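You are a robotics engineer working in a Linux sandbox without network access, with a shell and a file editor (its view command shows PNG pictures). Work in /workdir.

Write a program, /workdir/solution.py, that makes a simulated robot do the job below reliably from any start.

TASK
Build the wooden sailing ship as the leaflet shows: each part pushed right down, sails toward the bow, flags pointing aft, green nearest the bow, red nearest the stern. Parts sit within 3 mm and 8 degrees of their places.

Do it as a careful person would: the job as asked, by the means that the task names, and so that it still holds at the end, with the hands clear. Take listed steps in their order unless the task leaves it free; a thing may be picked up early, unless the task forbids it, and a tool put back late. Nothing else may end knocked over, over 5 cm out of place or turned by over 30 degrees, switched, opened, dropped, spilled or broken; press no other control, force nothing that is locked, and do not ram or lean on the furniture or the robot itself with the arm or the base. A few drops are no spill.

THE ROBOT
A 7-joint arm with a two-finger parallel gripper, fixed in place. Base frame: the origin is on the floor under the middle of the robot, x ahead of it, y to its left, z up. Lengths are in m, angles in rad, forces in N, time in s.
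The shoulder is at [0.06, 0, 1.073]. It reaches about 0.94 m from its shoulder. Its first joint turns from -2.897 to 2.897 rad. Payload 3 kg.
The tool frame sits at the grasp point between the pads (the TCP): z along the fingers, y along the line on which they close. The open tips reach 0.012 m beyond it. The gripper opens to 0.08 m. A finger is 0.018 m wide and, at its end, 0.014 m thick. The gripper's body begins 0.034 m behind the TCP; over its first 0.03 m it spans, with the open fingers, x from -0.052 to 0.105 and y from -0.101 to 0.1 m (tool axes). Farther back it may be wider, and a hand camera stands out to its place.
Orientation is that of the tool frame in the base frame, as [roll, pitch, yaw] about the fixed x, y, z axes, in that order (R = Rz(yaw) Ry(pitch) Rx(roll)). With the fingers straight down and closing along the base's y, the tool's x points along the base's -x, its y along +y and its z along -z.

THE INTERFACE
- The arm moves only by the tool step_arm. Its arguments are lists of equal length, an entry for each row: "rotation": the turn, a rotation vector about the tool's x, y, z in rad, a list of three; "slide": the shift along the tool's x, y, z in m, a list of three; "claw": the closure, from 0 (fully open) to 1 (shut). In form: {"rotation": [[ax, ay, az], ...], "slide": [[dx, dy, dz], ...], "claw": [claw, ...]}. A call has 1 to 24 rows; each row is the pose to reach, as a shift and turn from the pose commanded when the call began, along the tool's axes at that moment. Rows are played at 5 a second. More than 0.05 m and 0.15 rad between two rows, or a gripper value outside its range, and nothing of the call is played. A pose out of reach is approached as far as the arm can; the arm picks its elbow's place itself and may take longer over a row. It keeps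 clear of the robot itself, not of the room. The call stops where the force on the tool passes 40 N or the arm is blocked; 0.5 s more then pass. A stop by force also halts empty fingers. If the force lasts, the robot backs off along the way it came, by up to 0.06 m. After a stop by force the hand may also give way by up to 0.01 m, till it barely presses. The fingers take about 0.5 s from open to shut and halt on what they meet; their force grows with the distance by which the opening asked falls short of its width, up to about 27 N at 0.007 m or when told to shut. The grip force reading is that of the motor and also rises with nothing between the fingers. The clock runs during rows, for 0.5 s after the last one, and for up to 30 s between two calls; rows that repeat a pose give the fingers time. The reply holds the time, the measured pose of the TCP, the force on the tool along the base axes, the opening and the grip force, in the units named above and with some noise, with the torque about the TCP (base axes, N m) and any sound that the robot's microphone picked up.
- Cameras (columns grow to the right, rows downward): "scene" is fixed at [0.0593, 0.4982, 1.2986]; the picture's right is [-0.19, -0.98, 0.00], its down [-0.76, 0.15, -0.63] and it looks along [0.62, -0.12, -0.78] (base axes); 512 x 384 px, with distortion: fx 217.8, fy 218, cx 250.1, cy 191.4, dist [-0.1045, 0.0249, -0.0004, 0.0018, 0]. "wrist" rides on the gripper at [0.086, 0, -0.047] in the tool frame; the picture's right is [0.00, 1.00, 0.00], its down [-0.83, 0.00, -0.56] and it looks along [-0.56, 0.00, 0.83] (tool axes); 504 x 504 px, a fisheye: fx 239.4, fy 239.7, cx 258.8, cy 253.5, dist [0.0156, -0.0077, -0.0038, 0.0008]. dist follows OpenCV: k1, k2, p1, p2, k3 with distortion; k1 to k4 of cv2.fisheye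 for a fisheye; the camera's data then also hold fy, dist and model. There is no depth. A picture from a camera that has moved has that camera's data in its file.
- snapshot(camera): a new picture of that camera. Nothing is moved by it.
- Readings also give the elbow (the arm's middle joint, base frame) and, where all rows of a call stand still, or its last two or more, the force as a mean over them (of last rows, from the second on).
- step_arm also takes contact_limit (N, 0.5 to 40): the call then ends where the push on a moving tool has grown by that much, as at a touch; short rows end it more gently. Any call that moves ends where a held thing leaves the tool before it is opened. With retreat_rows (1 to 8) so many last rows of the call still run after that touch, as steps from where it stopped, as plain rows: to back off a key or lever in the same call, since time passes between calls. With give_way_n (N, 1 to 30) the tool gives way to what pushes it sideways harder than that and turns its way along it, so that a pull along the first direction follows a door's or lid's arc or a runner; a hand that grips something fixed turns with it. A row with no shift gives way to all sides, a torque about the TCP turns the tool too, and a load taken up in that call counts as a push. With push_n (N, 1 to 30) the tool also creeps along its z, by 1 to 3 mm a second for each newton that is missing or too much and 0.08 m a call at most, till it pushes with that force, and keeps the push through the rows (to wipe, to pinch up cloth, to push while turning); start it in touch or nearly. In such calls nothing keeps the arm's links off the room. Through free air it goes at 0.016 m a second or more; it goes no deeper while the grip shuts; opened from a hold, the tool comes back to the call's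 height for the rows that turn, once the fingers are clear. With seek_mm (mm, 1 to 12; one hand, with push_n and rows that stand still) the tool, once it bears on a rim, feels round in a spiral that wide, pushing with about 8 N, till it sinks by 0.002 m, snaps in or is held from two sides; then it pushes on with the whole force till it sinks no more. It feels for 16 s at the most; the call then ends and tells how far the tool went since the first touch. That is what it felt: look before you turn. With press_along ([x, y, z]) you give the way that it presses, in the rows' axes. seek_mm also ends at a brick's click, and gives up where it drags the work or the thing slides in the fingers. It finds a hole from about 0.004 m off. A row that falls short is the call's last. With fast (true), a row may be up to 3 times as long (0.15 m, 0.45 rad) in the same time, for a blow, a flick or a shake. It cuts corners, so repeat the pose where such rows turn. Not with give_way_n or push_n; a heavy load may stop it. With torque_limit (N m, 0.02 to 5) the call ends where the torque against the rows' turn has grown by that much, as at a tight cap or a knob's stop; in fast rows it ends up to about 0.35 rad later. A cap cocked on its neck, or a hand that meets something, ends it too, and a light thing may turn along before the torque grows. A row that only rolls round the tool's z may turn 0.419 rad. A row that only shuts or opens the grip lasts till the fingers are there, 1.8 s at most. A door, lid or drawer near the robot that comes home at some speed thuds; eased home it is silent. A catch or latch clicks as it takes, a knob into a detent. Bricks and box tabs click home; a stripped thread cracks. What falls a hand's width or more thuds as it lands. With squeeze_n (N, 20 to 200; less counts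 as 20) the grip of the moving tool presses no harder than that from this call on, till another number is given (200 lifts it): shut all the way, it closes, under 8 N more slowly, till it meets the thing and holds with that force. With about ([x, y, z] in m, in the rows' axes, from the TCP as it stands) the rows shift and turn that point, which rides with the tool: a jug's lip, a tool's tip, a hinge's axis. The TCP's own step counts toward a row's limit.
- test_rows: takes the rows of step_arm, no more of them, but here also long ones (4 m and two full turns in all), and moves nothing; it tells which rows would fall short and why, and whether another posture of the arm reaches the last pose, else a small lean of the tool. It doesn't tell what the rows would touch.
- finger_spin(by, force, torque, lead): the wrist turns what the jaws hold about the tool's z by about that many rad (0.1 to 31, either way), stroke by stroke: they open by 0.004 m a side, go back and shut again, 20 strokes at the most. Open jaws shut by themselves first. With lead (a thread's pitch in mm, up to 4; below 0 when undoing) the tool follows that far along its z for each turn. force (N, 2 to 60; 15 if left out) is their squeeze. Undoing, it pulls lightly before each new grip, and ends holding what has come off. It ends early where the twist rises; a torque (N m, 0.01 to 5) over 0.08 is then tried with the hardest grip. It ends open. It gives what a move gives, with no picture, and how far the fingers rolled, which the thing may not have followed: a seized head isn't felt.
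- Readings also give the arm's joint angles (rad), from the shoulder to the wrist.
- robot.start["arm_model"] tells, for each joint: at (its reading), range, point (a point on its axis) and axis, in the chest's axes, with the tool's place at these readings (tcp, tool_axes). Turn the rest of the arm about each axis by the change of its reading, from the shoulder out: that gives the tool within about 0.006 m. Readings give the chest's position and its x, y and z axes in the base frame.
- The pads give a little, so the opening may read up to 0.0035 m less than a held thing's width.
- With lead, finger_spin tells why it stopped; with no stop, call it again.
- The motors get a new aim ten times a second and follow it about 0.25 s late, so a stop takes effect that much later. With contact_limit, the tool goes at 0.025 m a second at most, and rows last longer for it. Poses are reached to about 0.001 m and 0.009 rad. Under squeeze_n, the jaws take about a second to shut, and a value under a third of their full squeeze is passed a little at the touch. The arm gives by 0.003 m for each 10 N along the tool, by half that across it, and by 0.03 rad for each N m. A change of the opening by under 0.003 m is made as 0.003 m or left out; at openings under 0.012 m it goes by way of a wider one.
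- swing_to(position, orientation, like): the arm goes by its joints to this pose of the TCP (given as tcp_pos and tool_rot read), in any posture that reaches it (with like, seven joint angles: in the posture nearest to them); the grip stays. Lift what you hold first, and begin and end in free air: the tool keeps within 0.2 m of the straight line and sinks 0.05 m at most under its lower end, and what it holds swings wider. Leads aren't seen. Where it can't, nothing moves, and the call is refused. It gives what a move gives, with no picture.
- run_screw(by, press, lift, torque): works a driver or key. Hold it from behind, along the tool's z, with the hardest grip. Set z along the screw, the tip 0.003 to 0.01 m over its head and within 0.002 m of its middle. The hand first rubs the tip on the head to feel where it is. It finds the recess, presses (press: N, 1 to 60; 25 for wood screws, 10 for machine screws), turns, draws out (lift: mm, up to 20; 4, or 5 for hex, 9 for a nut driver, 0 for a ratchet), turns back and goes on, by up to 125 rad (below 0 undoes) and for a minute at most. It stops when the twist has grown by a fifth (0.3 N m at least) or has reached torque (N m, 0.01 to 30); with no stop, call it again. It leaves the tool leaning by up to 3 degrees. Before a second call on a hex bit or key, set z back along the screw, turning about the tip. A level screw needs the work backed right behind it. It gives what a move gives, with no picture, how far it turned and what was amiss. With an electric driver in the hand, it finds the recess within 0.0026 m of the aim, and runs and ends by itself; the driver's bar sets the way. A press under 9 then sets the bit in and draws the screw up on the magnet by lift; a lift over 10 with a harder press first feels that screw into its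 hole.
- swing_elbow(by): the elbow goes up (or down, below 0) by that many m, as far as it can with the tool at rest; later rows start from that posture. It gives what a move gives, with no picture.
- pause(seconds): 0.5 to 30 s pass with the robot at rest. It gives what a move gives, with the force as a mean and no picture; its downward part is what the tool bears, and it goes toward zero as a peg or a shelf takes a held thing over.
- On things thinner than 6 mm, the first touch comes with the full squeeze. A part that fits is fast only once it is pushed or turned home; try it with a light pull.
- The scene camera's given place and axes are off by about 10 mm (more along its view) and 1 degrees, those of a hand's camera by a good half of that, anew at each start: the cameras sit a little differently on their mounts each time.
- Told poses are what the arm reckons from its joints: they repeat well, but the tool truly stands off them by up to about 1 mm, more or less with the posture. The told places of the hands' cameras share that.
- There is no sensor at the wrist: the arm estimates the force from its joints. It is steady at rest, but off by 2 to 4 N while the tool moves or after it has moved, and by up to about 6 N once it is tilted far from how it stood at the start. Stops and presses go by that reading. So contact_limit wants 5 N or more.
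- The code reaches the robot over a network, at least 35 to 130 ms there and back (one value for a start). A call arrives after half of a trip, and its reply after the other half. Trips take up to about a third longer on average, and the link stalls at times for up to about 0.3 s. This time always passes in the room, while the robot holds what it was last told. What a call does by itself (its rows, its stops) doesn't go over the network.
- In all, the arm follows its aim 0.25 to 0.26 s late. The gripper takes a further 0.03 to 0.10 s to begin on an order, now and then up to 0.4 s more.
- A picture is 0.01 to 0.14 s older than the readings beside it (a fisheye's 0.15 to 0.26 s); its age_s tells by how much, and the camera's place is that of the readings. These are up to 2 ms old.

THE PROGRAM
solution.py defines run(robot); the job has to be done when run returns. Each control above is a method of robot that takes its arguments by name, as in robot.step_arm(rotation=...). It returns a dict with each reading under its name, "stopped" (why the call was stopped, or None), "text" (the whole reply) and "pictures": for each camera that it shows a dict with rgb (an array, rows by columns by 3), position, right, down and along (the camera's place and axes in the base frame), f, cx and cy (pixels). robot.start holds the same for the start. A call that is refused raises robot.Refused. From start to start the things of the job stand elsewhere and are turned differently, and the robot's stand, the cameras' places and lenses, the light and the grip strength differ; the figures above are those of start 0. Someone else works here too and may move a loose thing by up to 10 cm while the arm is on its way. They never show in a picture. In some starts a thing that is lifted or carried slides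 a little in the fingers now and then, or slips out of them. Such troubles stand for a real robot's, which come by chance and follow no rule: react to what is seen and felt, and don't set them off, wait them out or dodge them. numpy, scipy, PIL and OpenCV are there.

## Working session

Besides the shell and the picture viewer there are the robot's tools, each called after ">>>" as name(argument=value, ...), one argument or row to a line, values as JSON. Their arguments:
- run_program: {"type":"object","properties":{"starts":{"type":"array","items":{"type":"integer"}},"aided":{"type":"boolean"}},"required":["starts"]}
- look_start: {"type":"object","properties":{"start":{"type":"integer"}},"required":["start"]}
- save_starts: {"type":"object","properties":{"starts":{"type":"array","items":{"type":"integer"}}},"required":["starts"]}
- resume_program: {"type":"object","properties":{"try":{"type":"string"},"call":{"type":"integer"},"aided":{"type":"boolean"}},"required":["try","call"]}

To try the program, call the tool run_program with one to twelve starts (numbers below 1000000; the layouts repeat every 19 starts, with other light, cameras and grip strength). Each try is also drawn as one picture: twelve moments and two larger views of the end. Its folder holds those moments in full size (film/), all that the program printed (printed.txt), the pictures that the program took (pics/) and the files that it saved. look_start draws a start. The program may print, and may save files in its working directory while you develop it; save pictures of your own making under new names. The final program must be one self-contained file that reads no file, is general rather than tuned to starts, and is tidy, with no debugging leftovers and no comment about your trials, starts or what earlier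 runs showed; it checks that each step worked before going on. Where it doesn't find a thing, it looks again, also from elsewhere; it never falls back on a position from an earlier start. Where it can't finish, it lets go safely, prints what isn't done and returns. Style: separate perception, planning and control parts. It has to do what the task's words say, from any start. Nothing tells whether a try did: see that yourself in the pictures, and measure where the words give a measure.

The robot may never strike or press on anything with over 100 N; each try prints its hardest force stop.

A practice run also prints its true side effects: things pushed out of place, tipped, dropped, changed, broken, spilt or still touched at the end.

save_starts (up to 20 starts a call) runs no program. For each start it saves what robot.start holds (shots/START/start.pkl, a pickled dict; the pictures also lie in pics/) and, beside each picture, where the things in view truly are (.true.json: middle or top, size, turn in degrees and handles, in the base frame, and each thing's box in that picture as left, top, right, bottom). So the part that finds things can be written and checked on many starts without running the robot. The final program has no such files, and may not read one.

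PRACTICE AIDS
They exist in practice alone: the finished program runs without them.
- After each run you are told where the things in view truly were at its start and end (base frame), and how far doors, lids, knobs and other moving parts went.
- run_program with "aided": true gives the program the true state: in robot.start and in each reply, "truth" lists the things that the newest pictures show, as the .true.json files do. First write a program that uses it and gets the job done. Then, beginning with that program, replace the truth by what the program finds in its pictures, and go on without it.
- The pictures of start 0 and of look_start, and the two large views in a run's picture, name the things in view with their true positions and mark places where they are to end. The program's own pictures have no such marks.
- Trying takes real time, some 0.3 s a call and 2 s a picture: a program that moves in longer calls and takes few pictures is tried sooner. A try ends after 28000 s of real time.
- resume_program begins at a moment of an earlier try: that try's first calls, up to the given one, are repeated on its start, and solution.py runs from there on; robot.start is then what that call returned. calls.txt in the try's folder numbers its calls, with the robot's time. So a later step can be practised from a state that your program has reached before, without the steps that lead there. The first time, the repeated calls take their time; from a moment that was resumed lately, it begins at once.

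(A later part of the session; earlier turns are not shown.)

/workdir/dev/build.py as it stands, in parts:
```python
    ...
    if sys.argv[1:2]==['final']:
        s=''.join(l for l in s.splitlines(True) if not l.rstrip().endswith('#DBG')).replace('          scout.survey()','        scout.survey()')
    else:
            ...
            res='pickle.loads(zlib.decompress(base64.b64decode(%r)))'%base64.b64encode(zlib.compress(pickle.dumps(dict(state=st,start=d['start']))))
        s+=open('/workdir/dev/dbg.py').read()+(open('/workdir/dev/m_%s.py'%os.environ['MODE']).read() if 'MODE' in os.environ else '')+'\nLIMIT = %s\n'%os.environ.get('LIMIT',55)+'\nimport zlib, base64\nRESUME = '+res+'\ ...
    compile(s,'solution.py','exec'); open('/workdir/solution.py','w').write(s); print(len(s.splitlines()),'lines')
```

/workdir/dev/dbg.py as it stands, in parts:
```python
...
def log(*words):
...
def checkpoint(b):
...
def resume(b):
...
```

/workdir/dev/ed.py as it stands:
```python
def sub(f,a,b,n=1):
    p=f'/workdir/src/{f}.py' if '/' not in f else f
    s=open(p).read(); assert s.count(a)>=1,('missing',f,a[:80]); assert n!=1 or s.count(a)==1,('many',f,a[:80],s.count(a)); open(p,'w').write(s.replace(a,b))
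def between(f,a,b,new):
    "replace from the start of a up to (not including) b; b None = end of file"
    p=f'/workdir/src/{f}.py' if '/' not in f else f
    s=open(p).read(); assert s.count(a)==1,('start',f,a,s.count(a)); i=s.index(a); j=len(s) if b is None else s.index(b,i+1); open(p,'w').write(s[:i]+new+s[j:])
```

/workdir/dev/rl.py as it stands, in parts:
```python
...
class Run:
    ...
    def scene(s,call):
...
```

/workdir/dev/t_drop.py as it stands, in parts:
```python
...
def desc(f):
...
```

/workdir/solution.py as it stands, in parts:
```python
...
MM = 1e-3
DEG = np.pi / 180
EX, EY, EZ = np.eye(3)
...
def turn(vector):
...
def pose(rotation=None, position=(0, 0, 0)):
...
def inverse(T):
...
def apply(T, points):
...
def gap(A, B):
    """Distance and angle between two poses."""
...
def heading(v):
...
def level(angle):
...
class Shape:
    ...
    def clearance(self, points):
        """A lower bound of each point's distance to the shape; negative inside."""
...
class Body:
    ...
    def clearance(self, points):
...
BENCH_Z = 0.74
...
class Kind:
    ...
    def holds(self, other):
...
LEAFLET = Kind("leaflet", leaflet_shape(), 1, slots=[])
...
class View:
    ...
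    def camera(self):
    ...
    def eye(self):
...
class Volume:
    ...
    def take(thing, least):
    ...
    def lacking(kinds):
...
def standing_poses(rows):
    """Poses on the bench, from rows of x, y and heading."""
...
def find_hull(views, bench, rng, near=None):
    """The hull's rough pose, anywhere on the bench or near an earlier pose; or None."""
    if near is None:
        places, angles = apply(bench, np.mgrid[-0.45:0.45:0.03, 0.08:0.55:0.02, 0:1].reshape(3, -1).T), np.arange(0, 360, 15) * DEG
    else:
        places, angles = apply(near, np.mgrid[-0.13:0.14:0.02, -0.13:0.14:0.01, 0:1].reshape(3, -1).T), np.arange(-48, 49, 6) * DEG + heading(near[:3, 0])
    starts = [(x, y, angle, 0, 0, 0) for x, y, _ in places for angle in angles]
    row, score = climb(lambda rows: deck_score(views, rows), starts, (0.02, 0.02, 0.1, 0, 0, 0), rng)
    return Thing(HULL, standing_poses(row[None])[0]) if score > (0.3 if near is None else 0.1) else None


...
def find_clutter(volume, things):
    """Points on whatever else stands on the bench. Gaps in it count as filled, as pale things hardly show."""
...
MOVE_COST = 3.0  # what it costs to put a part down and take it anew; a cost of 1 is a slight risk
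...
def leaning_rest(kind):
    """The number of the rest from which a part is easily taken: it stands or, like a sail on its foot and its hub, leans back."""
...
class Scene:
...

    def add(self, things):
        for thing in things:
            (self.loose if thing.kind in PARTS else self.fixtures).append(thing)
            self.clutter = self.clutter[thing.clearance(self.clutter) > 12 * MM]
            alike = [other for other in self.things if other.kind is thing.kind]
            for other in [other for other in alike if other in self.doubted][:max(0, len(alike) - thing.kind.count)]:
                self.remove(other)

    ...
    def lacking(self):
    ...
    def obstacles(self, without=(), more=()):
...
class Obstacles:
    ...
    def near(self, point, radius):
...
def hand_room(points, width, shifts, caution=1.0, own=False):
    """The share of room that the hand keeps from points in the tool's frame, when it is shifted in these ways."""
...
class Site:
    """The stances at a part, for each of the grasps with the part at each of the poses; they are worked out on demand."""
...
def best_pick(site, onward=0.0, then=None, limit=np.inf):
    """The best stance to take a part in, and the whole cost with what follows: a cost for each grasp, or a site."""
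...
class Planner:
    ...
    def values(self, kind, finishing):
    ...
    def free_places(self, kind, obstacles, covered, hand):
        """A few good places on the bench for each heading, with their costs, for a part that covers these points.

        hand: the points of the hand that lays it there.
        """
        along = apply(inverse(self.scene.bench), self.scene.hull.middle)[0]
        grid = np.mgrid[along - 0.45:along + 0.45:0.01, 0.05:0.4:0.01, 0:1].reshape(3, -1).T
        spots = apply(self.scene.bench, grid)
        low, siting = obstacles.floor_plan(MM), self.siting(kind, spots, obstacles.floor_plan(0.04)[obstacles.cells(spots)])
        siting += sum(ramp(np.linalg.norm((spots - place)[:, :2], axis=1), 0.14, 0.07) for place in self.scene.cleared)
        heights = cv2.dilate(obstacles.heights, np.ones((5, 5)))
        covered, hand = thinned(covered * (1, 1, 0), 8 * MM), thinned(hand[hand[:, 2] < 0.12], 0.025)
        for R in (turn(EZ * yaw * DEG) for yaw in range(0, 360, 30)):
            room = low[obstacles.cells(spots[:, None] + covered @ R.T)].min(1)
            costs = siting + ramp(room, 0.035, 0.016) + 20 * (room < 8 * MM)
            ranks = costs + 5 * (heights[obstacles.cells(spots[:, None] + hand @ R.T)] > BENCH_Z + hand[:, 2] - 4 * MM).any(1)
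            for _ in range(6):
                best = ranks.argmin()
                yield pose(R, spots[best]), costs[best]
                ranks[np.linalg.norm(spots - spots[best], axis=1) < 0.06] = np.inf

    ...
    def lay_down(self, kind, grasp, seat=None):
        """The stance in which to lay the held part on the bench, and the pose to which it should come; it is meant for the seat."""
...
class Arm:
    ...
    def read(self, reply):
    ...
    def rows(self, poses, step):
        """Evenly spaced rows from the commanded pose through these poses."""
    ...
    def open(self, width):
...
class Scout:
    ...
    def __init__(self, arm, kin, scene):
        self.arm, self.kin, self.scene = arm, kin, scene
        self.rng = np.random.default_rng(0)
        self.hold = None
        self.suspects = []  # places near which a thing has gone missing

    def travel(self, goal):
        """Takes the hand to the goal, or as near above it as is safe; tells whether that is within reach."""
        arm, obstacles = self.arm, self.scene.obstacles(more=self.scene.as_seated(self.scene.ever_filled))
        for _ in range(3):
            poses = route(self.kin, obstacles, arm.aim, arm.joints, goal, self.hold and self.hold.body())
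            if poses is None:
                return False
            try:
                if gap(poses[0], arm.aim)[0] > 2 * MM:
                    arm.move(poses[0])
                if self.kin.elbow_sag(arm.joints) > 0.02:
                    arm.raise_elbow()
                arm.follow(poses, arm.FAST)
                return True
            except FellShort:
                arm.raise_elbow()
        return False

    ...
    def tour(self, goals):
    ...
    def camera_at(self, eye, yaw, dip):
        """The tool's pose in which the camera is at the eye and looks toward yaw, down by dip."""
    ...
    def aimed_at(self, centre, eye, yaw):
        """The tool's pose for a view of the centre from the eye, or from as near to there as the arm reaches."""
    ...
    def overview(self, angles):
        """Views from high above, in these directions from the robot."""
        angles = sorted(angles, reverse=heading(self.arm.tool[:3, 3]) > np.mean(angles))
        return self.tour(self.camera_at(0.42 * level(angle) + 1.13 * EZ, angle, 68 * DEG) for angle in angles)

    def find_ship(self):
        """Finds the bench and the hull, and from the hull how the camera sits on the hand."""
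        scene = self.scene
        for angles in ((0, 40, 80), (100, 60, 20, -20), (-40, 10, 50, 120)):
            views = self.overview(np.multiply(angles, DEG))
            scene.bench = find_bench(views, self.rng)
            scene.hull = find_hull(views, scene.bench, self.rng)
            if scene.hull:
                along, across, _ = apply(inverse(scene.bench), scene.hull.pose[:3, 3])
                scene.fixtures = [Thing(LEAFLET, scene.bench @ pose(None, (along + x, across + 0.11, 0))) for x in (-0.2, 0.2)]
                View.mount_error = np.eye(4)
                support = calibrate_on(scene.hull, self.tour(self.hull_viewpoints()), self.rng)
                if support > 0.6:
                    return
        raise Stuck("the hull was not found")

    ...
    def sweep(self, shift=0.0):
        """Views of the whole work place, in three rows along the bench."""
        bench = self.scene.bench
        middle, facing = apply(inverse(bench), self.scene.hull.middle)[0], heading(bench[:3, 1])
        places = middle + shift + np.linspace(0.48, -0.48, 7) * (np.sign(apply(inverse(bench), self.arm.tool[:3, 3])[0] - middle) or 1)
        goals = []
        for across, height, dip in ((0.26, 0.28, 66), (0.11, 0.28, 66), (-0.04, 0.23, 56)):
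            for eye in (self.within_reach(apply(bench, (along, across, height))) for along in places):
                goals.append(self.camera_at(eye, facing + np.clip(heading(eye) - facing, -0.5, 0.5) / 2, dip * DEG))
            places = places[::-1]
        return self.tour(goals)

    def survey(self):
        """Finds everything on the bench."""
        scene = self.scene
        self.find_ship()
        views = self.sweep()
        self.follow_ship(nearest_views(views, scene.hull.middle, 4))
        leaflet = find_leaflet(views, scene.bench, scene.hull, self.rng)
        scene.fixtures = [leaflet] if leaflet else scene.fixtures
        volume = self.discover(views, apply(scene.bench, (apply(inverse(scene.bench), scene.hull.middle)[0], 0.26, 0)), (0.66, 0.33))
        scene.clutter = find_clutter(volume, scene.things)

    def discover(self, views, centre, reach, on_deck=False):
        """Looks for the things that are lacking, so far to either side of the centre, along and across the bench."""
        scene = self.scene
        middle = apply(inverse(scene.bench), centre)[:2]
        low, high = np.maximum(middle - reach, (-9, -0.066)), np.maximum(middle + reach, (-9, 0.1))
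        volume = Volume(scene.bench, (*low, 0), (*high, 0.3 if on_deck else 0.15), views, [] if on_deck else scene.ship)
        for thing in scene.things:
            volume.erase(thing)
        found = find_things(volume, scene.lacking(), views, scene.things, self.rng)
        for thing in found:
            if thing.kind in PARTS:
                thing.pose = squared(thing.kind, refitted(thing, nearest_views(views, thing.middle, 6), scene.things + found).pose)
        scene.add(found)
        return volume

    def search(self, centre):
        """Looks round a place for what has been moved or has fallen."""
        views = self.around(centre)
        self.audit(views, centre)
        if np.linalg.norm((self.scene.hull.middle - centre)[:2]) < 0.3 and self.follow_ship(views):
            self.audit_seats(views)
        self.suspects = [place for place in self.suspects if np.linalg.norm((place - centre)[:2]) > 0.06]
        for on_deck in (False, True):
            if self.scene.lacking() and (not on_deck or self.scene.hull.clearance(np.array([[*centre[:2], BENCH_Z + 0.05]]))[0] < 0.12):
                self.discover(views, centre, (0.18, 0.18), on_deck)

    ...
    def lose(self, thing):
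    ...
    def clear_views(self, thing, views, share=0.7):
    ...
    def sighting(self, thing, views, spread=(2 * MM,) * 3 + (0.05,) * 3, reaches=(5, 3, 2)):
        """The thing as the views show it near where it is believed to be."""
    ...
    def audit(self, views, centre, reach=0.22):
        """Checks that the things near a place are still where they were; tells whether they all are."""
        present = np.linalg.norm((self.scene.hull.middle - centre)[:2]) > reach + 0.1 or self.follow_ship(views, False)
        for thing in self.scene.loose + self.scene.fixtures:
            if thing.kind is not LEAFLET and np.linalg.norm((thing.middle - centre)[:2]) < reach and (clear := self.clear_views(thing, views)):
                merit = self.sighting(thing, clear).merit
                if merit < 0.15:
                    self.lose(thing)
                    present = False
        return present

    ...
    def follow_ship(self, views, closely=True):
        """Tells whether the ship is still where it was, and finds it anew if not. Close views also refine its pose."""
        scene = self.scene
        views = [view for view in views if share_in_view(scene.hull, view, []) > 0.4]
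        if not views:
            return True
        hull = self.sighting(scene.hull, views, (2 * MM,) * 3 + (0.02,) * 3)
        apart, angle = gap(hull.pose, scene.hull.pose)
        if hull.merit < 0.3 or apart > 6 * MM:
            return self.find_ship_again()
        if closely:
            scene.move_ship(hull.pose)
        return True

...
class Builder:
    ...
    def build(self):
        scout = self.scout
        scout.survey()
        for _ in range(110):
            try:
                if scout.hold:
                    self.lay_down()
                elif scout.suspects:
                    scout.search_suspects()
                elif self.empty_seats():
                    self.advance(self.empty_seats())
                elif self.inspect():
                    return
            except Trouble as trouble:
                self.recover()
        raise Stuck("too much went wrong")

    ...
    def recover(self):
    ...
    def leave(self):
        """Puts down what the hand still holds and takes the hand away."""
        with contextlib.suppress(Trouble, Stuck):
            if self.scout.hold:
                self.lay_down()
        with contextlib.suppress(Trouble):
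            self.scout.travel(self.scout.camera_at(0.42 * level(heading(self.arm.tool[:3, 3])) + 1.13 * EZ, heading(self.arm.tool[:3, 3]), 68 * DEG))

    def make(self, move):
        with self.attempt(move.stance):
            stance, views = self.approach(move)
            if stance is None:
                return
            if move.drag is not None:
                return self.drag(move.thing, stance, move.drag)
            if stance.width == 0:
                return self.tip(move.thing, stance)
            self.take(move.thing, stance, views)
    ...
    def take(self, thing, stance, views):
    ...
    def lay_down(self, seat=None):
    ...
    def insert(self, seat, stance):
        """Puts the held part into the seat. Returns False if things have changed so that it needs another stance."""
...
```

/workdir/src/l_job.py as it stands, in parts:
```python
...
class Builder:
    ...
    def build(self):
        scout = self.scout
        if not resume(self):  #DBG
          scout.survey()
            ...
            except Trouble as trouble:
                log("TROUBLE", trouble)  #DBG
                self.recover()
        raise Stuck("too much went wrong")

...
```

```bash
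cd /workdir && cp -r src tmp/src_ctx13 && awk 'length>132 {print FILENAME": "FNR": "$0}' src/*.py | grep -v "#DBG" ; sed -n '80,200p' dev/dbg.py; head -3 src/a_geom.py
```

```text
src/b3_kinds.py: 53: CANNON = Kind("cannon", cannon_shape(), 2, (180,), [(16.2, 21.5, (0, 11.6), "xy")], [(8, (-20, 10.7), (11, 21), "y"), (8, (-12, 10), (12, 19), "x")])
src/e2_room.py: 70:         places, angles = apply(near, np.mgrid[-0.13:0.14:0.02, -0.13:0.14:0.01, 0:1].reshape(3, -1).T), np.arange(-48, 49, 6) * DEG + heading(near[:3, 0])
src/e2_room.py: 95:         return standing_poses(np.c_[apply(bench, np.c_[np.full(len(rows), along), rows])[:, :2], rows[:, 1] + heading(bench[:3, 0])])
src/e2_room.py: 121:         cv2.fillConvexPoly(accounted, cv2.convexHull(apply(volume.unframe @ thing.pose, thing.shape.outmost)[:, 1::-1].astype(np.int32)), 1)
src/e3_track.py: 129:             slid = max(slid, *tried, key=lambda thing: thing.merit - 8 * gap(thing.pose, stayed.pose)[0] - 0.3 * gap(thing.pose, stayed.pose)[1])
src/e_find.py: 230:     return all(overlap(thing, other) < (0.3 if thing.kind.holds(other.kind) or other.kind.holds(thing.kind) else 0.12) for other in others)
src/g_grasp.py: 75:     holds = [(*block, most_skew * DEG, risk) for pinches, most_skew, risk in ((kind.pinches, 47, 0), (kind.ends, 47, 0.5), (kind.flaps, 10, 0.5))
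src/g_grasp.py: 212:     tips = [turn(EY * angle * DEG) @ tip for angle in (10, 23, 37, 52)] + [(x * MM, tip[1], z * MM) for x, z in ((36, 37), (48, 28))]
src/h_plan.py: 201:                 room = min(room, hand_room(points, width, shifts, self.obstacles.caution), hand_room(own, width, shifts[2:8], own=True))
src/i_moves.py: 34:         if apply(inverse(self.scene.bench), fallen.middle)[1] < 0.02 or any(fallen.clearance(other.skin).min() < 6 * MM for other in others):
src/i_moves.py: 52:                 stance, cost = best_pick(start, 4 * siting, Site(self.kin, thing.kind, [bodies[-1].pose], grasps, obstacles), best.cost)
src/i_moves.py: 57:         """The cost of having a part lie at spots with this room to tall things: it is best in the open, well on the bench, in easy reach."""
src/i_moves.py: 58:         inward, reach = apply(inverse(self.scene.bench), spots)[..., 1], np.linalg.norm((spots - self.kin.shoulder)[..., :2], axis=-1)
src/i_moves.py: 110:                     cost = stance.cost + values(thing.kind, seat)[0][leaning_rest(thing.kind)] + delays[seat] + MOVE_COST * (1 if seat else 2)
src/i_moves.py: 137:         for plan, self.scene.caution, risk in ((self.next_move, 1.0, 0), (self.next_move, 0.1, 6), (self.best_move, 1.0, 15), (self.best_move, 0.1, 20)):
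src/i_moves.py: 189:         """A few good ways to let the held part go: its pose over the bench, its rest and the cost; and the grasps that they take."""
src/k_look.py: 72:         return self.tour(self.aimed_at(centre, (*centre[:2], BENCH_Z + height) + turn(EZ * yaw) @ (x, y, 0), yaw) for x, y in places)
src/k_look.py: 97:         for yaw, dip, x in ((-90, 65, -0.03), (-45, 75, 0.02), (0, 56, -0.03), (0, 80, 0.04), (45, 75, -0.07), (90, 65, 0), (135, 60, 0), (180, 55, 0)):
src/k_look.py: 106:         places = middle + shift + np.linspace(0.48, -0.48, 7) * (np.sign(apply(inverse(bench), self.arm.tool[:3, 3])[0] - middle) or 1)
src/k_look.py: 122:         volume = self.discover(views, apply(scene.bench, (apply(inverse(scene.bench), scene.hull.middle)[0], 0.26, 0)), (0.66, 0.33))
src/k_look.py: 150:             if self.scene.lacking() and (not on_deck or self.scene.hull.clearance(np.array([[*centre[:2], BENCH_Z + 0.05]]))[0] < 0.12):
src/k_look.py: 186:             if thing.kind is not LEAFLET and np.linalg.norm((thing.middle - centre)[:2]) < reach and (clear := self.clear_views(thing, views)):
src/k_look.py: 217:                     if (clear := self.clear_views(part, views, 0.4)) and self.sighting(part, clear).merit > least and self.sits(part, clear):
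src/l_job.py: 54:         """Goes after a part that is lacking or cannot be taken: looks at it anew, drags it out, lifts fallen sails, searches the bench."""
src/l_job.py: 93:             self.scout.travel(self.scout.camera_at(0.42 * level(heading(self.arm.tool[:3, 3])) + 1.13 * EZ, heading(self.arm.tool[:3, 3]), 68 * DEG))
src/l_job.py: 301:         return (seen.pose @ inverse(base.pose) if support > 0.25 else np.eye(4)) @ scene.hull.pose @ place @ inverse(self.scout.hold.at)
                except OSError:
                    f.close()
                    continue
                try:
                    return function(*a, **k)
                finally:
                    f.close()
            import select
            select.select([], [], [], 2)
    return call


Scout.discover = gated(Scout.discover)


def resume(b):
    if RESUME is None:
        return False
    s, sc = RESUME["state"], b.scene
    kinds = {k.name: k for k in RACKS + PARTS + [LEAFLET]}
    sc.bench, sc.hull, sc.failures = s["bench"], Thing(HULL, s["hull"]), s["failures"]
    sc.add([Thing(kinds[n], p) for n, p in s["things"]])
    sc.clutter = s["clutter"]
    sc.seated.update({seat: Thing(seat.kind, s["seated"][seat.name]) for seats in STEPS for seat in seats if seat.name in s["seated"]})
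    sc.ever_filled.update(sc.seated)
    View.mount_error, b.arm.mount, b.arm.aim, b.arm.closure, b.scout.suspects = s["mount_error"], s["mount"], s["aim"], s["closure"], s["suspects"]
    return True


real_run = run


def run(robot):
    robot = Counted(robot)
    if RESUME is not None:
        robot.start = {**RESUME["start"], **{k: v for k, v in robot.start.items() if k != "pictures"}, "arm_model": RESUME["start"]["arm_model"]}
        DEV["calls"] = RESUME["state"]["call"]
    DEV["start"] = {k: v for k, v in robot.start.items() if k != "pictures"}
    DEV["start"]["pictures"] = {"wrist": {k: v for k, v in robot.start["pictures"]["wrist"].items() if k != "rgb"}}
    log(os.getcwd(), os.cpu_count(), os.path.exists("/workdir/src"))
    try:
        real_run(robot)
    except Exception:
        log(traceback.format_exc())
        print(traceback.format_exc()[-600:])
import collections
import contextlib
import functools
```

```bash
cd /workdir && cat > tmp/tidy1.py <<'EOF'
import sys; sys.path.insert(0,'/workdir/dev')
from ed import sub, between
sub('a_geom','import collections\n','''"""Builds the wooden sailing ship in the order of the leaflet's steps.

Perception fits models of the kit's parts to the pictures of the hand's camera. Planning chooses grasps, regrasps and
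routes that keep clear of everything. Control takes, seats and checks part after part, and goes after what has slipped
or has been moved.
"""

import collections
''')
sub('b3_kinds','''[(16.2, 21.5, (0, 11.6), "xy")], [(8, (-20''','''[(16.2, 21.5, (0, 11.6), "xy")],
              [(8, (-20''')
sub('e2_room','''        places, angles = apply(bench, np.mgrid[-0.45:0.45:0.03, 0.08:0.55:0.02, 0:1].reshape(3, -1).T), np.arange(0, 360, 15) * DEG
''','''        places = apply(bench, np.mgrid[-0.45:0.45:0.03, 0.08:0.55:0.02, 0:1].reshape(3, -1).T)
        angles = np.arange(0, 360, 15) * DEG
''')
sub('e2_room','''        places, angles = apply(near, np.mgrid[-0.13:0.14:0.02, -0.13:0.14:0.01, 0:1].reshape(3, -1).T), np.arange(-48, 49, 6) * DEG + heading(near[:3, 0])
''','''        places = apply(near, np.mgrid[-0.13:0.14:0.02, -0.13:0.14:0.01, 0:1].reshape(3, -1).T)
        angles = np.arange(-48, 49, 6) * DEG + heading(near[:3, 0])
''')
sub('e2_room','''        return standing_poses(np.c_[apply(bench, np.c_[np.full(len(rows), along), rows])[:, :2], rows[:, 1] + heading(bench[:3, 0])])
''','''        feet = apply(bench, np.c_[np.full(len(rows), along), rows])
        return standing_poses(np.c_[feet[:, :2], rows[:, 1] + heading(bench[:3, 0])])
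''')
sub('e2_room','''        cv2.fillConvexPoly(accounted, cv2.convexHull(apply(volume.unframe @ thing.pose, thing.shape.outmost)[:, 1::-1].astype(np.int32)), 1)
''','''        corners = apply(volume.unframe @ thing.pose, thing.shape.outmost)[:, 1::-1].astype(np.int32)
        cv2.fillConvexPoly(accounted, cv2.convexHull(corners), 1)
''')
sub('e3_track','''key=lambda thing: thing.merit - 8 * gap(thing.pose, stayed.pose)[0] - 0.3 * gap(thing.pose, stayed.pose)[1])''','''key=lambda thing: thing.merit - np.dot((8, 0.3), gap(thing.pose, stayed.pose)))''')
sub('e_find','''or other.kind.holds(thing.kind) else 0.12) for other in others)''','''or other.kind.holds(thing.kind) else 0.12)
               for other in others)''')
sub('g_grasp','''    holds = [(*block, most_skew * DEG, risk) for pinches, most_skew, risk in ((kind.pinches, 47, 0), (kind.ends, 47, 0.5), (kind.flaps, 10, 0.5))
''','''    holds = [(*block, most_skew * DEG, risk)
             for pinches, most_skew, risk in ((kind.pinches, 47, 0), (kind.ends, 47, 0.5), (kind.flaps, 10, 0.5))
''')
sub('g_grasp','''(10, 23, 37, 52)] + [(x * MM''','''(10, 23, 37, 52)]
    tips += [(x * MM''')
sub('h_plan','''self.obstacles.caution), hand_room(own, width, shifts[2:8], own=True))''','''self.obstacles.caution),
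                           hand_room(own, width, shifts[2:8], own=True))''')
sub('i_moves','''        if apply(inverse(self.scene.bench), fallen.middle)[1] < 0.02 or any(''','''        at_the_edge = self.scene.on_bench(fallen.middle)[1] < 0.02
        if at_the_edge or any(''')
sub('i_moves','''                stance, cost = best_pick(start, 4 * siting, Site(self.kin, thing.kind, [bodies[-1].pose], grasps, obstacles), best.cost)
''','''                end = Site(self.kin, thing.kind, [bodies[-1].pose], grasps, obstacles)
                stance, cost = best_pick(start, 4 * siting, end, best.cost)
''')
sub('i_moves','''"""The cost of having a part lie at spots with this room to tall things: it is best in the open, well on the bench, in easy reach."""''','''"""The cost of spots with this room to tall things: a part lies best in the open, well on the bench, in easy reach."""''')
sub('i_moves','apply(inverse(self.scene.bench), spots)','self.scene.on_bench(spots)')
sub('i_moves','apply(inverse(self.scene.bench), self.scene.hull.middle)[0]','self.scene.on_bench(self.scene.hull.middle)[0]')
sub('i_moves','''                    cost = stance.cost + values(thing.kind, seat)[0][leaning_rest(thing.kind)] + delays[seat] + MOVE_COST * (1 if seat else 2)
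''','''                    onward = values(thing.kind, seat)[0][leaning_rest(thing.kind)]
                    cost = stance.cost + onward + delays[seat] + MOVE_COST * (1 if seat else 2)
''')
sub('i_moves','''        for plan, self.scene.caution, risk in ((self.next_move, 1.0, 0), (self.next_move, 0.1, 6), (self.best_move, 1.0, 15), (self.best_move, 0.1, 20)):
''','''        ways = (self.next_move, 1.0, 0), (self.next_move, 0.1, 6), (self.best_move, 1.0, 15), (self.best_move, 0.1, 20)
        for plan, self.scene.caution, risk in ways:
''')
sub('i_moves','''"""A few good ways to let the held part go: its pose over the bench, its rest and the cost; and the grasps that they take."""''','''"""A few good ways to let the held part go (its pose over the bench, its rest, the cost), and the grasps they take."""''')
sub('h_plan','''    def add(self, things):
''','''    def on_bench(self, points):
        """The points in the bench's frame: along its front edge, across it and up."""
        return apply(inverse(self.bench), points)

    @property
    def centre(self):
        """The middle of the work place."""
        return apply(self.bench, (self.on_bench(self.hull.middle)[0], 0.26, 0))

    def add(self, things):
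''')
sub('k_look','''        return self.tour(self.aimed_at(centre, (*centre[:2], BENCH_Z + height) + turn(EZ * yaw) @ (x, y, 0), yaw) for x, y in places)
''','''        eyes = [(*centre[:2], BENCH_Z + height) + turn(EZ * yaw) @ (x, y, 0) for x, y in places]
        return self.tour(self.aimed_at(centre, eye, yaw) for eye in eyes)

    def high_up(self, angle):
        """The tool's pose for a view from high above, in this direction from the robot."""
        return self.camera_at(0.42 * level(angle) + 1.13 * EZ, angle, 68 * DEG)
''')
sub('k_look','''self.tour(self.camera_at(0.42 * level(angle) + 1.13 * EZ, angle, 68 * DEG) for angle in angles)''','''self.tour(map(self.high_up, angles))''')
sub('k_look','''        for yaw, dip, x in ((-90, 65, -0.03), (-45, 75, 0.02), (0, 56, -0.03), (0, 80, 0.04), (45, 75, -0.07), (90, 65, 0), (135, 60, 0), (180, 55, 0)):
''','''        for yaw, dip, x in ((-90, 65, -0.03), (-45, 75, 0.02), (0, 56, -0.03), (0, 80, 0.04),
                            (45, 75, -0.07), (90, 65, 0), (135, 60, 0), (180, 55, 0)):
''')
sub('k_look','''        middle, facing = apply(inverse(bench), self.scene.hull.middle)[0], heading(bench[:3, 1])
        places = middle + shift + np.linspace(0.48, -0.48, 7) * (np.sign(apply(inverse(bench), self.arm.tool[:3, 3])[0] - middle) or 1)
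''','''        middle, hand = self.scene.on_bench([self.scene.hull.middle, self.arm.tool[:3, 3]])[:, 0]
        places, facing = middle + shift + np.linspace(0.48, -0.48, 7) * (np.sign(hand - middle) or 1), heading(bench[:3, 1])
''')
sub('k_look','apply(scene.bench, (apply(inverse(scene.bench), scene.hull.middle)[0], 0.26, 0))','scene.centre',2)
sub('k_look','apply(inverse(scene.bench), scene.hull.pose[:3, 3])','scene.on_bench(scene.hull.pose[:3, 3])')
sub('k_look','apply(inverse(scene.bench), centre)[:2]','scene.on_bench(centre)[:2]')
sub('k_look','''        for on_deck in (False, True):
            if self.scene.lacking() and (not on_deck or self.scene.hull.clearance(np.array([[*centre[:2], BENCH_Z + 0.05]]))[0] < 0.12):
''','''        by_the_hull = self.scene.hull.clearance(np.array([[*centre[:2], BENCH_Z + 0.05]]))[0] < 0.12
        for on_deck in (False, True):
            if self.scene.lacking() and (by_the_hull or not on_deck):
''')
between('k_look','''            if thing.kind is not LEAFLET and np.linalg.norm((thing.middle - centre)[:2]) < reach and (clear''','''                    self.lose(thing)
                    present''','''            near = thing.kind is not LEAFLET and np.linalg.norm((thing.middle - centre)[:2]) < reach
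            if near and (clear := self.clear_views(thing, views)):
                if (merit := self.sighting(thing, clear).merit) < 0.35: log("  audit", desc(thing), "%.2f" % merit, len(clear))  #DBG
                if self.sighting(thing, clear).merit < 0.15:
''')
sub('k_look','''                    if (clear := self.clear_views(part, views, 0.4)) and self.sighting''','''                    clear = self.clear_views(part, views, 0.4)
                    if clear and self.sighting''')
sub('l_job','''"""Goes after a part that is lacking or cannot be taken: looks at it anew, drags it out, lifts fallen sails, searches the bench."""''','''"""Goes after a part that is lacking or cannot be taken: looks anew, drags it out, lifts fallen sails, searches."""''')
between('l_job','''        with contextlib.suppress(Trouble, Stuck):
            if self.scout.hold:''','''    def make(self''','''        for _ in range(3):
            with contextlib.suppress(Trouble, Stuck):
                if self.arm.loaded:
                    self.lay_down()
        self.scout.hold = self.scout.hold if self.arm.loaded else None
        with contextlib.suppress(Trouble):
            self.scout.travel(self.scout.high_up(heading(self.arm.tool[:3, 3])))

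''')
sub('l_job','''        return (seen.pose @ inverse(base.pose) if support > 0.25 else np.eye(4)) @ scene.hull.pose @ place @ inverse(self.scout.hold.at)
''','''        correction = seen.pose @ inverse(base.pose) if support > 0.25 else np.eye(4)
        return correction @ scene.hull.pose @ place @ inverse(self.scout.hold.at)
''')
between('l_job','''        if not resume(self):  #DBG''','''                    self.lay_down()
                elif scout.suspects''','''        scout.surveyed = resume(self)  #DBG
        for _ in range(110):
            try:
                checkpoint(self)  #DBG
                if not scout.surveyed:
                    scout.survey()
                elif scout.hold:
''')
sub('l_job','''                log("TROUBLE", trouble)  #DBG
''','''                log("TROUBLE", trouble)  #DBG
                print(f"Trying again, as {trouble}.")
''')
sub('k_look','''        self.hold = None
''','''        self.hold, self.surveyed = None, False
''')
sub('k_look','''        scene.clutter = find_clutter(volume, scene.things)
''','''        scene.clutter, self.surveyed = find_clutter(volume, scene.things), True
''')
EOF
python tmp/tidy1.py && python dev/build.py final && awk 'length>132' solution.py; cat > tmp/lint.py <<'EOF'
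import ast,re,builtins,collections,symtable
src=open('/workdir/solution.py').read(); t=ast.parse(src)
words=collections.Counter(re.findall(r'[A-Za-z_]\w*',re.sub(r'""".*?"""','',src,flags=re.S)))
defs=[]
for n in ast.walk(t):
    if isinstance(n,(ast.FunctionDef,ast.ClassDef)): defs.append(n.name)
    if isinstance(n,ast.Attribute) and isinstance(n.ctx,ast.Store): defs.append(n.attr)
for n in t.body:
    for m in ast.walk(n) if isinstance(n,(ast.Assign,ast.Import,ast.ImportFrom)) else []:
        if isinstance(m,ast.Name) and isinstance(m.ctx,ast.Store): defs.append(m.id)
        if isinstance(m,ast.alias): defs.append(m.asname or m.name)
print('once',[d for d in set(defs) if words[d]<2])
loads={n.attr for n in ast.walk(t) if isinstance(n,ast.Attribute) and isinstance(n.ctx,ast.Load)}
print('attr never read',{n.attr for n in ast.walk(t) if isinstance(n,ast.Attribute) and isinstance(n.ctx,ast.Store)}-loads)
top=symtable.symtable(src,'s','exec'); G={s.get_name() for s in top.get_symbols() if s.is_assigned() or s.is_imported()}
def walk(tb):
    for s in tb.get_symbols():
        if s.is_global() and s.get_name() not in G and not hasattr(builtins,s.get_name()): print('undefined',tb.get_name(),s.get_name())
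    for c in tb.get_children(): walk(c)
walk(top)
for f in ast.walk(t):
    if isinstance(f,ast.FunctionDef):
        st={n.id for n in ast.walk(f) if isinstance(n,ast.Name) and isinstance(n.ctx,ast.Store)}|{a.arg for a in f.args.args}
        ld={n.id for n in ast.walk(f) if isinstance(n,ast.Name) and isinstance(n.ctx,ast.Load)}
        if st-ld-{'_','self'}: print('unused',f.name,st-ld-{'_','self'})
EOF
python tmp/lint.py; sed -n '/def build/,/def advance/p;/def recover/,/def make/p' solution.py; python -c "import solution"
```

```text
2931 lines
once ['run', '__len__']
attr never read set()
unused follow_ship {'angle'}
    def build(self):
        scout = self.scout
        for _ in range(110):
            try:
                if not scout.surveyed:
                  scout.survey()
                elif scout.hold:
                    self.lay_down()
                elif scout.suspects:
                    scout.search_suspects()
                elif self.empty_seats():
                    self.advance(self.empty_seats())
                elif self.inspect():
                    return
            except Trouble as trouble:
                print(f"Trying again, as {trouble}.")
                self.recover()
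        raise Stuck("too much went wrong")

    def advance(self, seats):
    def recover(self):
        arm, scout = self.arm, self.scout
        self.prepared.clear()
        if scout.hold and not arm.loaded:
            scout.hold = None
            scout.suspects.append(arm.tool[:3, 3])

    def leave(self):
        """Puts down what the hand still holds and takes the hand away."""
        for _ in range(3):
            with contextlib.suppress(Trouble, Stuck):
                if self.arm.loaded:
                    self.lay_down()
        self.scout.hold = self.scout.hold if self.arm.loaded else None
        with contextlib.suppress(Trouble):
            self.scout.travel(self.scout.high_up(heading(self.arm.tool[:3, 3])))

    def make(self, move):
```

```bash
cd /workdir && python - <<'EOF'
import sys; sys.path.insert(0,'dev')
from ed import sub
sub('/workdir/dev/build.py',".replace('          scout.survey()','        scout.survey()')","")
sub('l_job','''        self.scout.hold = self.scout.hold if self.arm.loaded else None
''','''        self.recover()
''')
sub('k_look','''        apart, angle = gap(hull.pose, scene.hull.pose)
''','''        apart, _ = gap(hull.pose, scene.hull.pose)
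''')
EOF
python dev/build.py final && python tmp/lint.py && sed -n '/def build/,/def advance/p' solution.py && cp solution.py tmp/final_v1.py && free -m && du -sh runs && df -h /workdir | tail -1
```

```text
2931 lines
once ['__len__', 'run']
attr never read set()
    def build(self):
        scout = self.scout
        for _ in range(110):
            try:
                if not scout.surveyed:
                    scout.survey()
                elif scout.hold:
                    self.lay_down()
                elif scout.suspects:
                    scout.search_suspects()
                elif self.empty_seats():
                    self.advance(self.empty_seats())
                elif self.inspect():
                    return
            except Trouble as trouble:
                print(f"Trying again, as {trouble}.")
                self.recover()
        raise Stuck("too much went wrong")

    def advance(self, seats):
               total        used        free      shared  buff/cache   available
Mem:            3984         449        3401          13         415        3535
Swap:              0           0           0
9.6G	runs
/dev/vda        252G   12G   70G  14% /
```

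>>> run_program(
  starts=[223,224,225,226,227,228],
  aided=false,
)

```text
start 223: the program ran to its end; ended at 1254 s after 923 calls; force stops 0; side effects: none; picture: runs/031_start223/film.png
truly, at the start (base frame, m): ship hull middle [0.534, 0.527, 0.791], turned -45.0 degrees; ship cabin middle [0.276, 0.559, 0.759], turned -45.0 degrees; ship helm middle [0.566, 0.616, 0.759], turned 163.0 degrees; lifeboat middle [0.521, 0.288, 0.748], turned -148.0 degrees; model cannon middle [0.341, 0.695, 0.751], turned -143.0 degrees; model cannon middle [0.325, 0.445, 0.751], turned 163.0 degrees; short mast middle [0.407, 0.798, 0.803], turned -33.0 degrees; large sail middle [0.214, 0.769, 0.747], turned 33.0 degrees; topmast middle [0.802, 0.225, 0.783], turned 6.0 degrees; small sail middle [0.562, 0.233, 0.754], turned 160.0 degrees; red flag middle [0.502, 0.403, 0.758], turned -39.0 degrees; long mast middle [0.365, 0.826, 0.813], turned -33.0 degrees; large sail middle [0.172, 0.643, 0.784], turned -43.0 degrees; topmast middle [0.712, 0.268, 0.783], turned 21.0 degrees; small sail middle [0.632, 0.165, 0.779], turned -43.0 degrees; yellow flag middle [0.362, 0.544, 0.758], turned -75.0 degrees
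truly, at the end (base frame, m): ship hull middle [0.533, 0.527, 0.791], turned -45.0 degrees; ship cabin middle [0.407, 0.653, 0.829], turned -45.0 degrees; ship helm middle [0.415, 0.645, 0.859], turned -45.0 degrees; lifeboat middle [0.482, 0.578, 0.818], turned -45.0 degrees; short mast middle [0.449, 0.612, 0.851], turned -135.0 degrees; large sail middle [0.451, 0.609, 0.866], turned -44.0 degrees; topmast middle [0.587, 0.474, 0.936], turned -135.0 degrees; small sail middle [0.451, 0.609, 0.946], turned -45.0 degrees; red flag middle [0.442, 0.619, 0.986], turned -45.0 degrees; long mast middle [0.516, 0.544, 0.861], turned -45.0 degrees; large sail middle [0.519, 0.542, 0.886], turned -45.0 degrees; topmast middle [0.516, 0.544, 0.956], turned -135.0 degrees; small sail middle [0.59, 0.472, 0.946], turned -45.0 degrees; yellow flag middle [0.509, 0.551, 1.006], turned -45.0 degrees; short mast middle [0.587, 0.474, 0.851], turned 45.0 degrees; large sail middle [0.59, 0.472, 0.866], turned -44.0 degrees
The ship is built.

start 224: the program ran to its end; ended at 1586 s after 1148 calls; force stops 0; side effects: none; picture: runs/031_start224/film.png
truly, at the start (base frame, m): ship hull middle [0.453, 0.409, 0.791], turned -45.0 degrees; ship cabin middle [0.164, 0.444, 0.759], turned 102.0 degrees; ship helm middle [0.424, 0.257, 0.759], turned 114.0 degrees; lifeboat middle [0.245, 0.318, 0.748], turned -148.0 degrees; model cannon middle [0.476, 0.241, 0.751], turned 54.0 degrees; model cannon middle [0.676, 0.226, 0.751], turned -169.0 degrees; short mast middle [0.268, 0.671, 0.803], turned -72.0 degrees; large sail middle [0.132, 0.689, 0.766], turned -167.0 degrees; topmast middle [0.378, 0.303, 0.783], turned -143.0 degrees; small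 sail middle [0.365, 0.159, 0.761], turned 103.0 degrees; red flag middle [0.398, 0.353, 0.758], turned -50.0 degrees; long mast middle [0.253, 0.718, 0.813], turned -72.0 degrees; large sail middle [0.042, 0.531, 0.784], turned -27.0 degrees; topmast middle [0.616, 0.406, 0.783], turned -153.0 degrees; small sail middle [0.554, 0.086, 0.779], turned -33.0 degrees; yellow flag middle [0.237, 0.486, 0.758], turned -130.0 degrees
truly, at the end (base frame, m): ship hull middle [0.453, 0.409, 0.791], turned -45.0 degrees; ship cabin middle [0.327, 0.536, 0.829], turned -45.0 degrees; ship helm middle [0.336, 0.527, 0.859], turned 135.0 degrees; lifeboat middle [0.402, 0.46, 0.818], turned 135.0 degrees; model cannon middle [0.492, 0.409, 0.821], turned 135.0 degrees; model cannon middle [0.452, 0.369, 0.821], turned -45.0 degrees; large sail middle [0.371, 0.492, 0.866], turned -45.0 degrees; topmast middle [0.436, 0.426, 0.956], turned 45.0 degrees; small sail middle [0.439, 0.424, 0.966], turned -45.0 degrees; red flag middle [0.362, 0.501, 0.986], turned -45.0 degrees; large sail middle [0.438, 0.424, 0.886], turned -46.0 degrees; topmast middle [0.369, 0.494, 0.936], turned -45.0 degrees; small sail middle [0.509, 0.353, 0.946], turned -46.0 degrees; yellow flag middle [0.429, 0.433, 1.006], turned -44.0 degrees; short mast middle [0.506, 0.355, 0.851], turned -135.0 degrees; large sail middle [0.509, 0.353, 0.866], turned -45.0 degrees
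Trying again, as something is in the way.
Trying again, as something is in the way.
The ship is built.

start 225: the program ran to its end; ended at 1357 s after 1099 calls; force stops 0; side effects: none; picture: runs/031_start225/film.png
truly, at the start (base frame, m): ship hull middle [0.628, 0.434, 0.791], turned -37.0 degrees; ship cabin middle [0.476, 0.689, 0.759], turned 78.0 degrees; ship helm middle [0.462, 0.243, 0.759], turned -53.0 degrees; lifeboat middle [0.431, 0.35, 0.748], turned 111.0 degrees; model cannon middle [0.349, 0.396, 0.751], turned -2.0 degrees; model cannon middle [0.317, 0.366, 0.751], turned -125.0 degrees; short mast middle [0.316, 0.698, 0.803], turned -35.0 degrees; large sail middle [0.137, 0.666, 0.784], turned -34.0 degrees; topmast middle [0.495, 0.305, 0.783], turned 49.0 degrees; small sail middle [0.629, 0.24, 0.761], turned -63.0 degrees; red flag middle [0.608, 0.305, 0.758], turned -57.0 degrees; long mast middle [0.275, 0.727, 0.813], turned -35.0 degrees; large sail middle [0.182, 0.635, 0.784], turned -34.0 degrees; topmast middle [0.832, 0.209, 0.783], turned 177.0 degrees; small sail middle [0.675, 0.154, 0.779], turned -63.0 degrees; yellow flag middle [0.426, 0.469, 0.758], turned 12.0 degrees
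truly, at the end (base frame, m): ship hull middle [0.628, 0.433, 0.791], turned -37.0 degrees; ship cabin middle [0.486, 0.541, 0.829], turned -37.0 degrees; ship helm middle [0.495, 0.534, 0.859], turned -38.0 degrees; lifeboat middle [0.571, 0.477, 0.818], turned -37.0 degrees; model cannon middle [0.633, 0.394, 0.821], turned -37.0 degrees; short mast middle [0.533, 0.505, 0.851], turned 52.0 degrees; large sail middle [0.691, 0.385, 0.866], turned -37.0 degrees; topmast middle [0.689, 0.387, 0.936], turned 53.0 degrees; small sail middle [0.536, 0.503, 0.946], turned -37.0 degrees; red flag middle [0.525, 0.512, 0.986], turned -38.0 degrees; long mast middle [0.608, 0.448, 0.861], turned -37.0 degrees; large sail middle [0.611, 0.446, 0.886], turned -37.0 degrees; topmast middle [0.533, 0.506, 0.936], turned 53.0 degrees; small sail middle [0.692, 0.385, 0.946], turned -38.0 degrees; yellow flag middle [0.601, 0.454, 1.006], turned -37.0 degrees; short mast middle [0.688, 0.388, 0.851], turned -37.0 degrees
Trying again, as the part is gone.
The ship is built.

start 226: the program ran to its end; ended at 1582 s after 1175 calls; force stops 0; side effects: none; picture: runs/031_start226/film.png
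truly, at the start (base frame, m): ship hull middle [0.504, 0.514, 0.791], turned -44.0 degrees; ship cabin middle [0.232, 0.437, 0.759], turned 2.0 degrees; ship helm middle [0.485, 0.296, 0.759], turned -143.0 degrees; lifeboat middle [0.148, 0.534, 0.748], turned 33.0 degrees; model cannon middle [0.426, 0.389, 0.751], turned 21.0 degrees; model cannon middle [0.763, 0.378, 0.751], turned 154.0 degrees; short mast middle [0.291, 0.786, 0.803], turned -52.0 degrees; large sail middle [0.165, 0.71, 0.747], turned 127.0 degrees; topmast middle [0.671, 0.247, 0.783], turned 148.0 degrees; small sail middle [0.545, 0.312, 0.748], turned 47.0 degrees; red flag middle [0.389, 0.276, 0.758], turned 114.0 degrees; long mast middle [0.26, 0.825, 0.813], turned -52.0 degrees; large sail middle [0.188, 0.608, 0.784], turned -30.0 degrees; topmast middle [0.853, 0.367, 0.783], turned -136.0 degrees; small sail middle [0.517, 0.16, 0.761], turned 42.0 degrees; yellow flag middle [0.325, 0.412, 0.758], turned 156.0 degrees
truly, at the end (base frame, m): ship hull middle [0.504, 0.514, 0.791], turned -44.0 degrees; ship cabin middle [0.376, 0.638, 0.829], turned -44.0 degrees; ship helm middle [0.384, 0.63, 0.859], turned -44.0 degrees; lifeboat middle [0.452, 0.564, 0.818], turned 136.0 degrees; model cannon middle [0.504, 0.475, 0.821], turned -44.0 degrees; short mast middle [0.419, 0.597, 0.851], turned 136.0 degrees; large sail middle [0.421, 0.594, 0.866], turned -44.0 degrees; topmast middle [0.558, 0.462, 0.936], turned 136.0 degrees; small sail middle [0.49, 0.529, 0.966], turned -44.0 degrees; red flag middle [0.412, 0.604, 0.986], turned -44.0 degrees; long mast middle [0.487, 0.531, 0.861], turned -44.0 degrees; large sail middle [0.489, 0.529, 0.886], turned -44.0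 degrees; topmast middle [0.419, 0.597, 0.936], turned -134.0 degrees; small sail middle [0.421, 0.595, 0.946], turned -44.0 degrees; yellow flag middle [0.48, 0.538, 1.006], turned -44.0 degrees; short mast middle [0.558, 0.462, 0.851], turned -44.0 degrees
The ship is built.

start 227: the program ran to its end; ended at 1622 s after 1164 calls; force stops 0; side effects: none; picture: runs/031_start227/film.png
truly, at the start (base frame, m): ship hull middle [0.459, 0.535, 0.791], turned -50.0 degrees; ship cabin middle [0.227, 0.57, 0.759], turned 8.0 degrees; ship helm middle [0.16, 0.518, 0.759], turned -141.0 degrees; lifeboat middle [0.351, 0.364, 0.748], turned 50.0 degrees; model cannon middle [0.405, 0.248, 0.751], turned 82.0 degrees; model cannon middle [0.447, 0.369, 0.751], turned -123.0 degrees; short mast middle [0.226, 0.779, 0.803], turned -55.0 degrees; large sail middle [0.027, 0.712, 0.754], turned 139.0 degrees; topmast middle [0.791, 0.341, 0.783], turned -144.0 degrees; small sail middle [0.49, 0.272, 0.748], turned 87.0 degrees; red flag middle [0.427, 0.429, 0.758], turned 161.0 degrees; long mast middle [0.198, 0.82, 0.813], turned -55.0 degrees; large sail middle [0.1, 0.654, 0.784], turned -57.0 degrees; topmast middle [0.677, 0.317, 0.783], turned 61.0 degrees; small sail middle [0.595, 0.201, 0.779], turned -43.0 degrees; yellow flag middle [0.35, 0.496, 0.758], turned -47.0 degrees
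truly, at the end (base frame, m): ship hull middle [0.459, 0.535, 0.791], turned -50.0 degrees; ship cabin middle [0.344, 0.672, 0.829], turned -50.0 degrees; ship helm middle [0.352, 0.662, 0.859], turned 130.0 degrees; lifeboat middle [0.412, 0.591, 0.818], turned -50.0 degrees; model cannon middle [0.456, 0.496, 0.821], turned -50.0 degrees; short mast middle [0.382, 0.627, 0.851], turned 41.0 degrees; large sail middle [0.384, 0.624, 0.866], turned -49.0 degrees; topmast middle [0.444, 0.554, 0.956], turned -50.0 degrees; small sail middle [0.384, 0.624, 0.946], turned -50.0 degrees; red flag middle [0.376, 0.634, 0.986], turned -50.0 degrees; long mast middle [0.443, 0.554, 0.861], turned -50.0 degrees; large sail middle [0.446, 0.551, 0.886], turned -50.0 degrees; topmast middle [0.508, 0.478, 0.936], turned 40.0 degrees; small sail middle [0.511, 0.475, 0.946], turned -50.0 degrees; yellow flag middle [0.438, 0.561, 1.006], turned -50.0 degrees; short mast middle [0.508, 0.478, 0.851], turned 130.0 degrees
Trying again, as the part slipped out of the fingers.
The ship is built.

start 228: the program ran to its end; ended at 1758 s after 1413 calls; force stops 0; side effects: none; picture: runs/031_start228/film.png
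truly, at the start (base frame, m): ship hull middle [0.642, 0.427, 0.791], turned -41.0 degrees; ship cabin middle [0.364, 0.34, 0.759], turned 2.0 degrees; ship helm middle [0.425, 0.28, 0.759], turned -10.0 degrees; lifeboat middle [0.599, 0.156, 0.748], turned 35.0 degrees; model cannon middle [0.268, 0.394, 0.751], turned 77.0 degrees; model cannon middle [0.716, -0.062, 0.751], turned 5.0 degrees; short mast middle [0.446, 0.719, 0.803], turned -63.0 degrees; large sail middle [0.235, 0.64, 0.784], turned -35.0 degrees; topmast middle [0.475, 0.234, 0.783], turned -21.0 degrees; small sail middle [0.587, 0.169, 0.756], turned 80.0 degrees; red flag middle [0.614, 0.308, 0.758], turned -151.0 degrees; long mast middle [0.424, 0.764, 0.813], turned -63.0 degrees; large sail middle [0.28, 0.609, 0.784], turned -35.0 degrees; topmast middle [0.796, 0.197, 0.783], turned 24.0 degrees; small sail middle [0.716, 0.06, 0.779], turned -45.0 degrees; yellow flag middle [0.428, 0.418, 0.758], turned 174.0 degrees
truly, at the end (base frame, m): ship hull middle [0.642, 0.427, 0.791], turned -41.0 degrees; ship cabin middle [0.506, 0.544, 0.829], turned -41.0 degrees; ship helm middle [0.515, 0.536, 0.859], turned 140.0 degrees; lifeboat middle [0.587, 0.475, 0.818], turned 139.0 degrees; model cannon middle [0.644, 0.388, 0.821], turned -40.0 degrees; short mast middle [0.699, 0.378, 0.851], turned 139.0 degrees; large sail middle [0.626, 0.441, 0.886], turned -41.0 degrees; topmast middle [0.624, 0.444, 0.956], turned 49.0 degrees; small sail middle [0.554, 0.503, 0.946], turned -41.0 degrees; red flag middle [0.544, 0.512, 0.986], turned -41.0 degrees; long mast middle [0.623, 0.444, 0.861], turned -131.0 degrees; large sail middle [0.554, 0.503, 0.866], turned -40.0 degrees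; topmast middle [0.699, 0.378, 0.936], turned 49.0 degrees; small sail middle [0.626, 0.441, 0.966], turned -41.0 degrees; yellow flag middle [0.617, 0.45, 1.006], turned -41.0 degrees; short mast middle [0.551, 0.505, 0.851], turned 139.0 degrees
Trying again, as the part slipped out of the fingers.
Trying again, as the part does not go in.
Trying again, as the part does not go in.
Trying again, as the part does not go in.
Trying again, as the part does not go in.
The ship is built.
```

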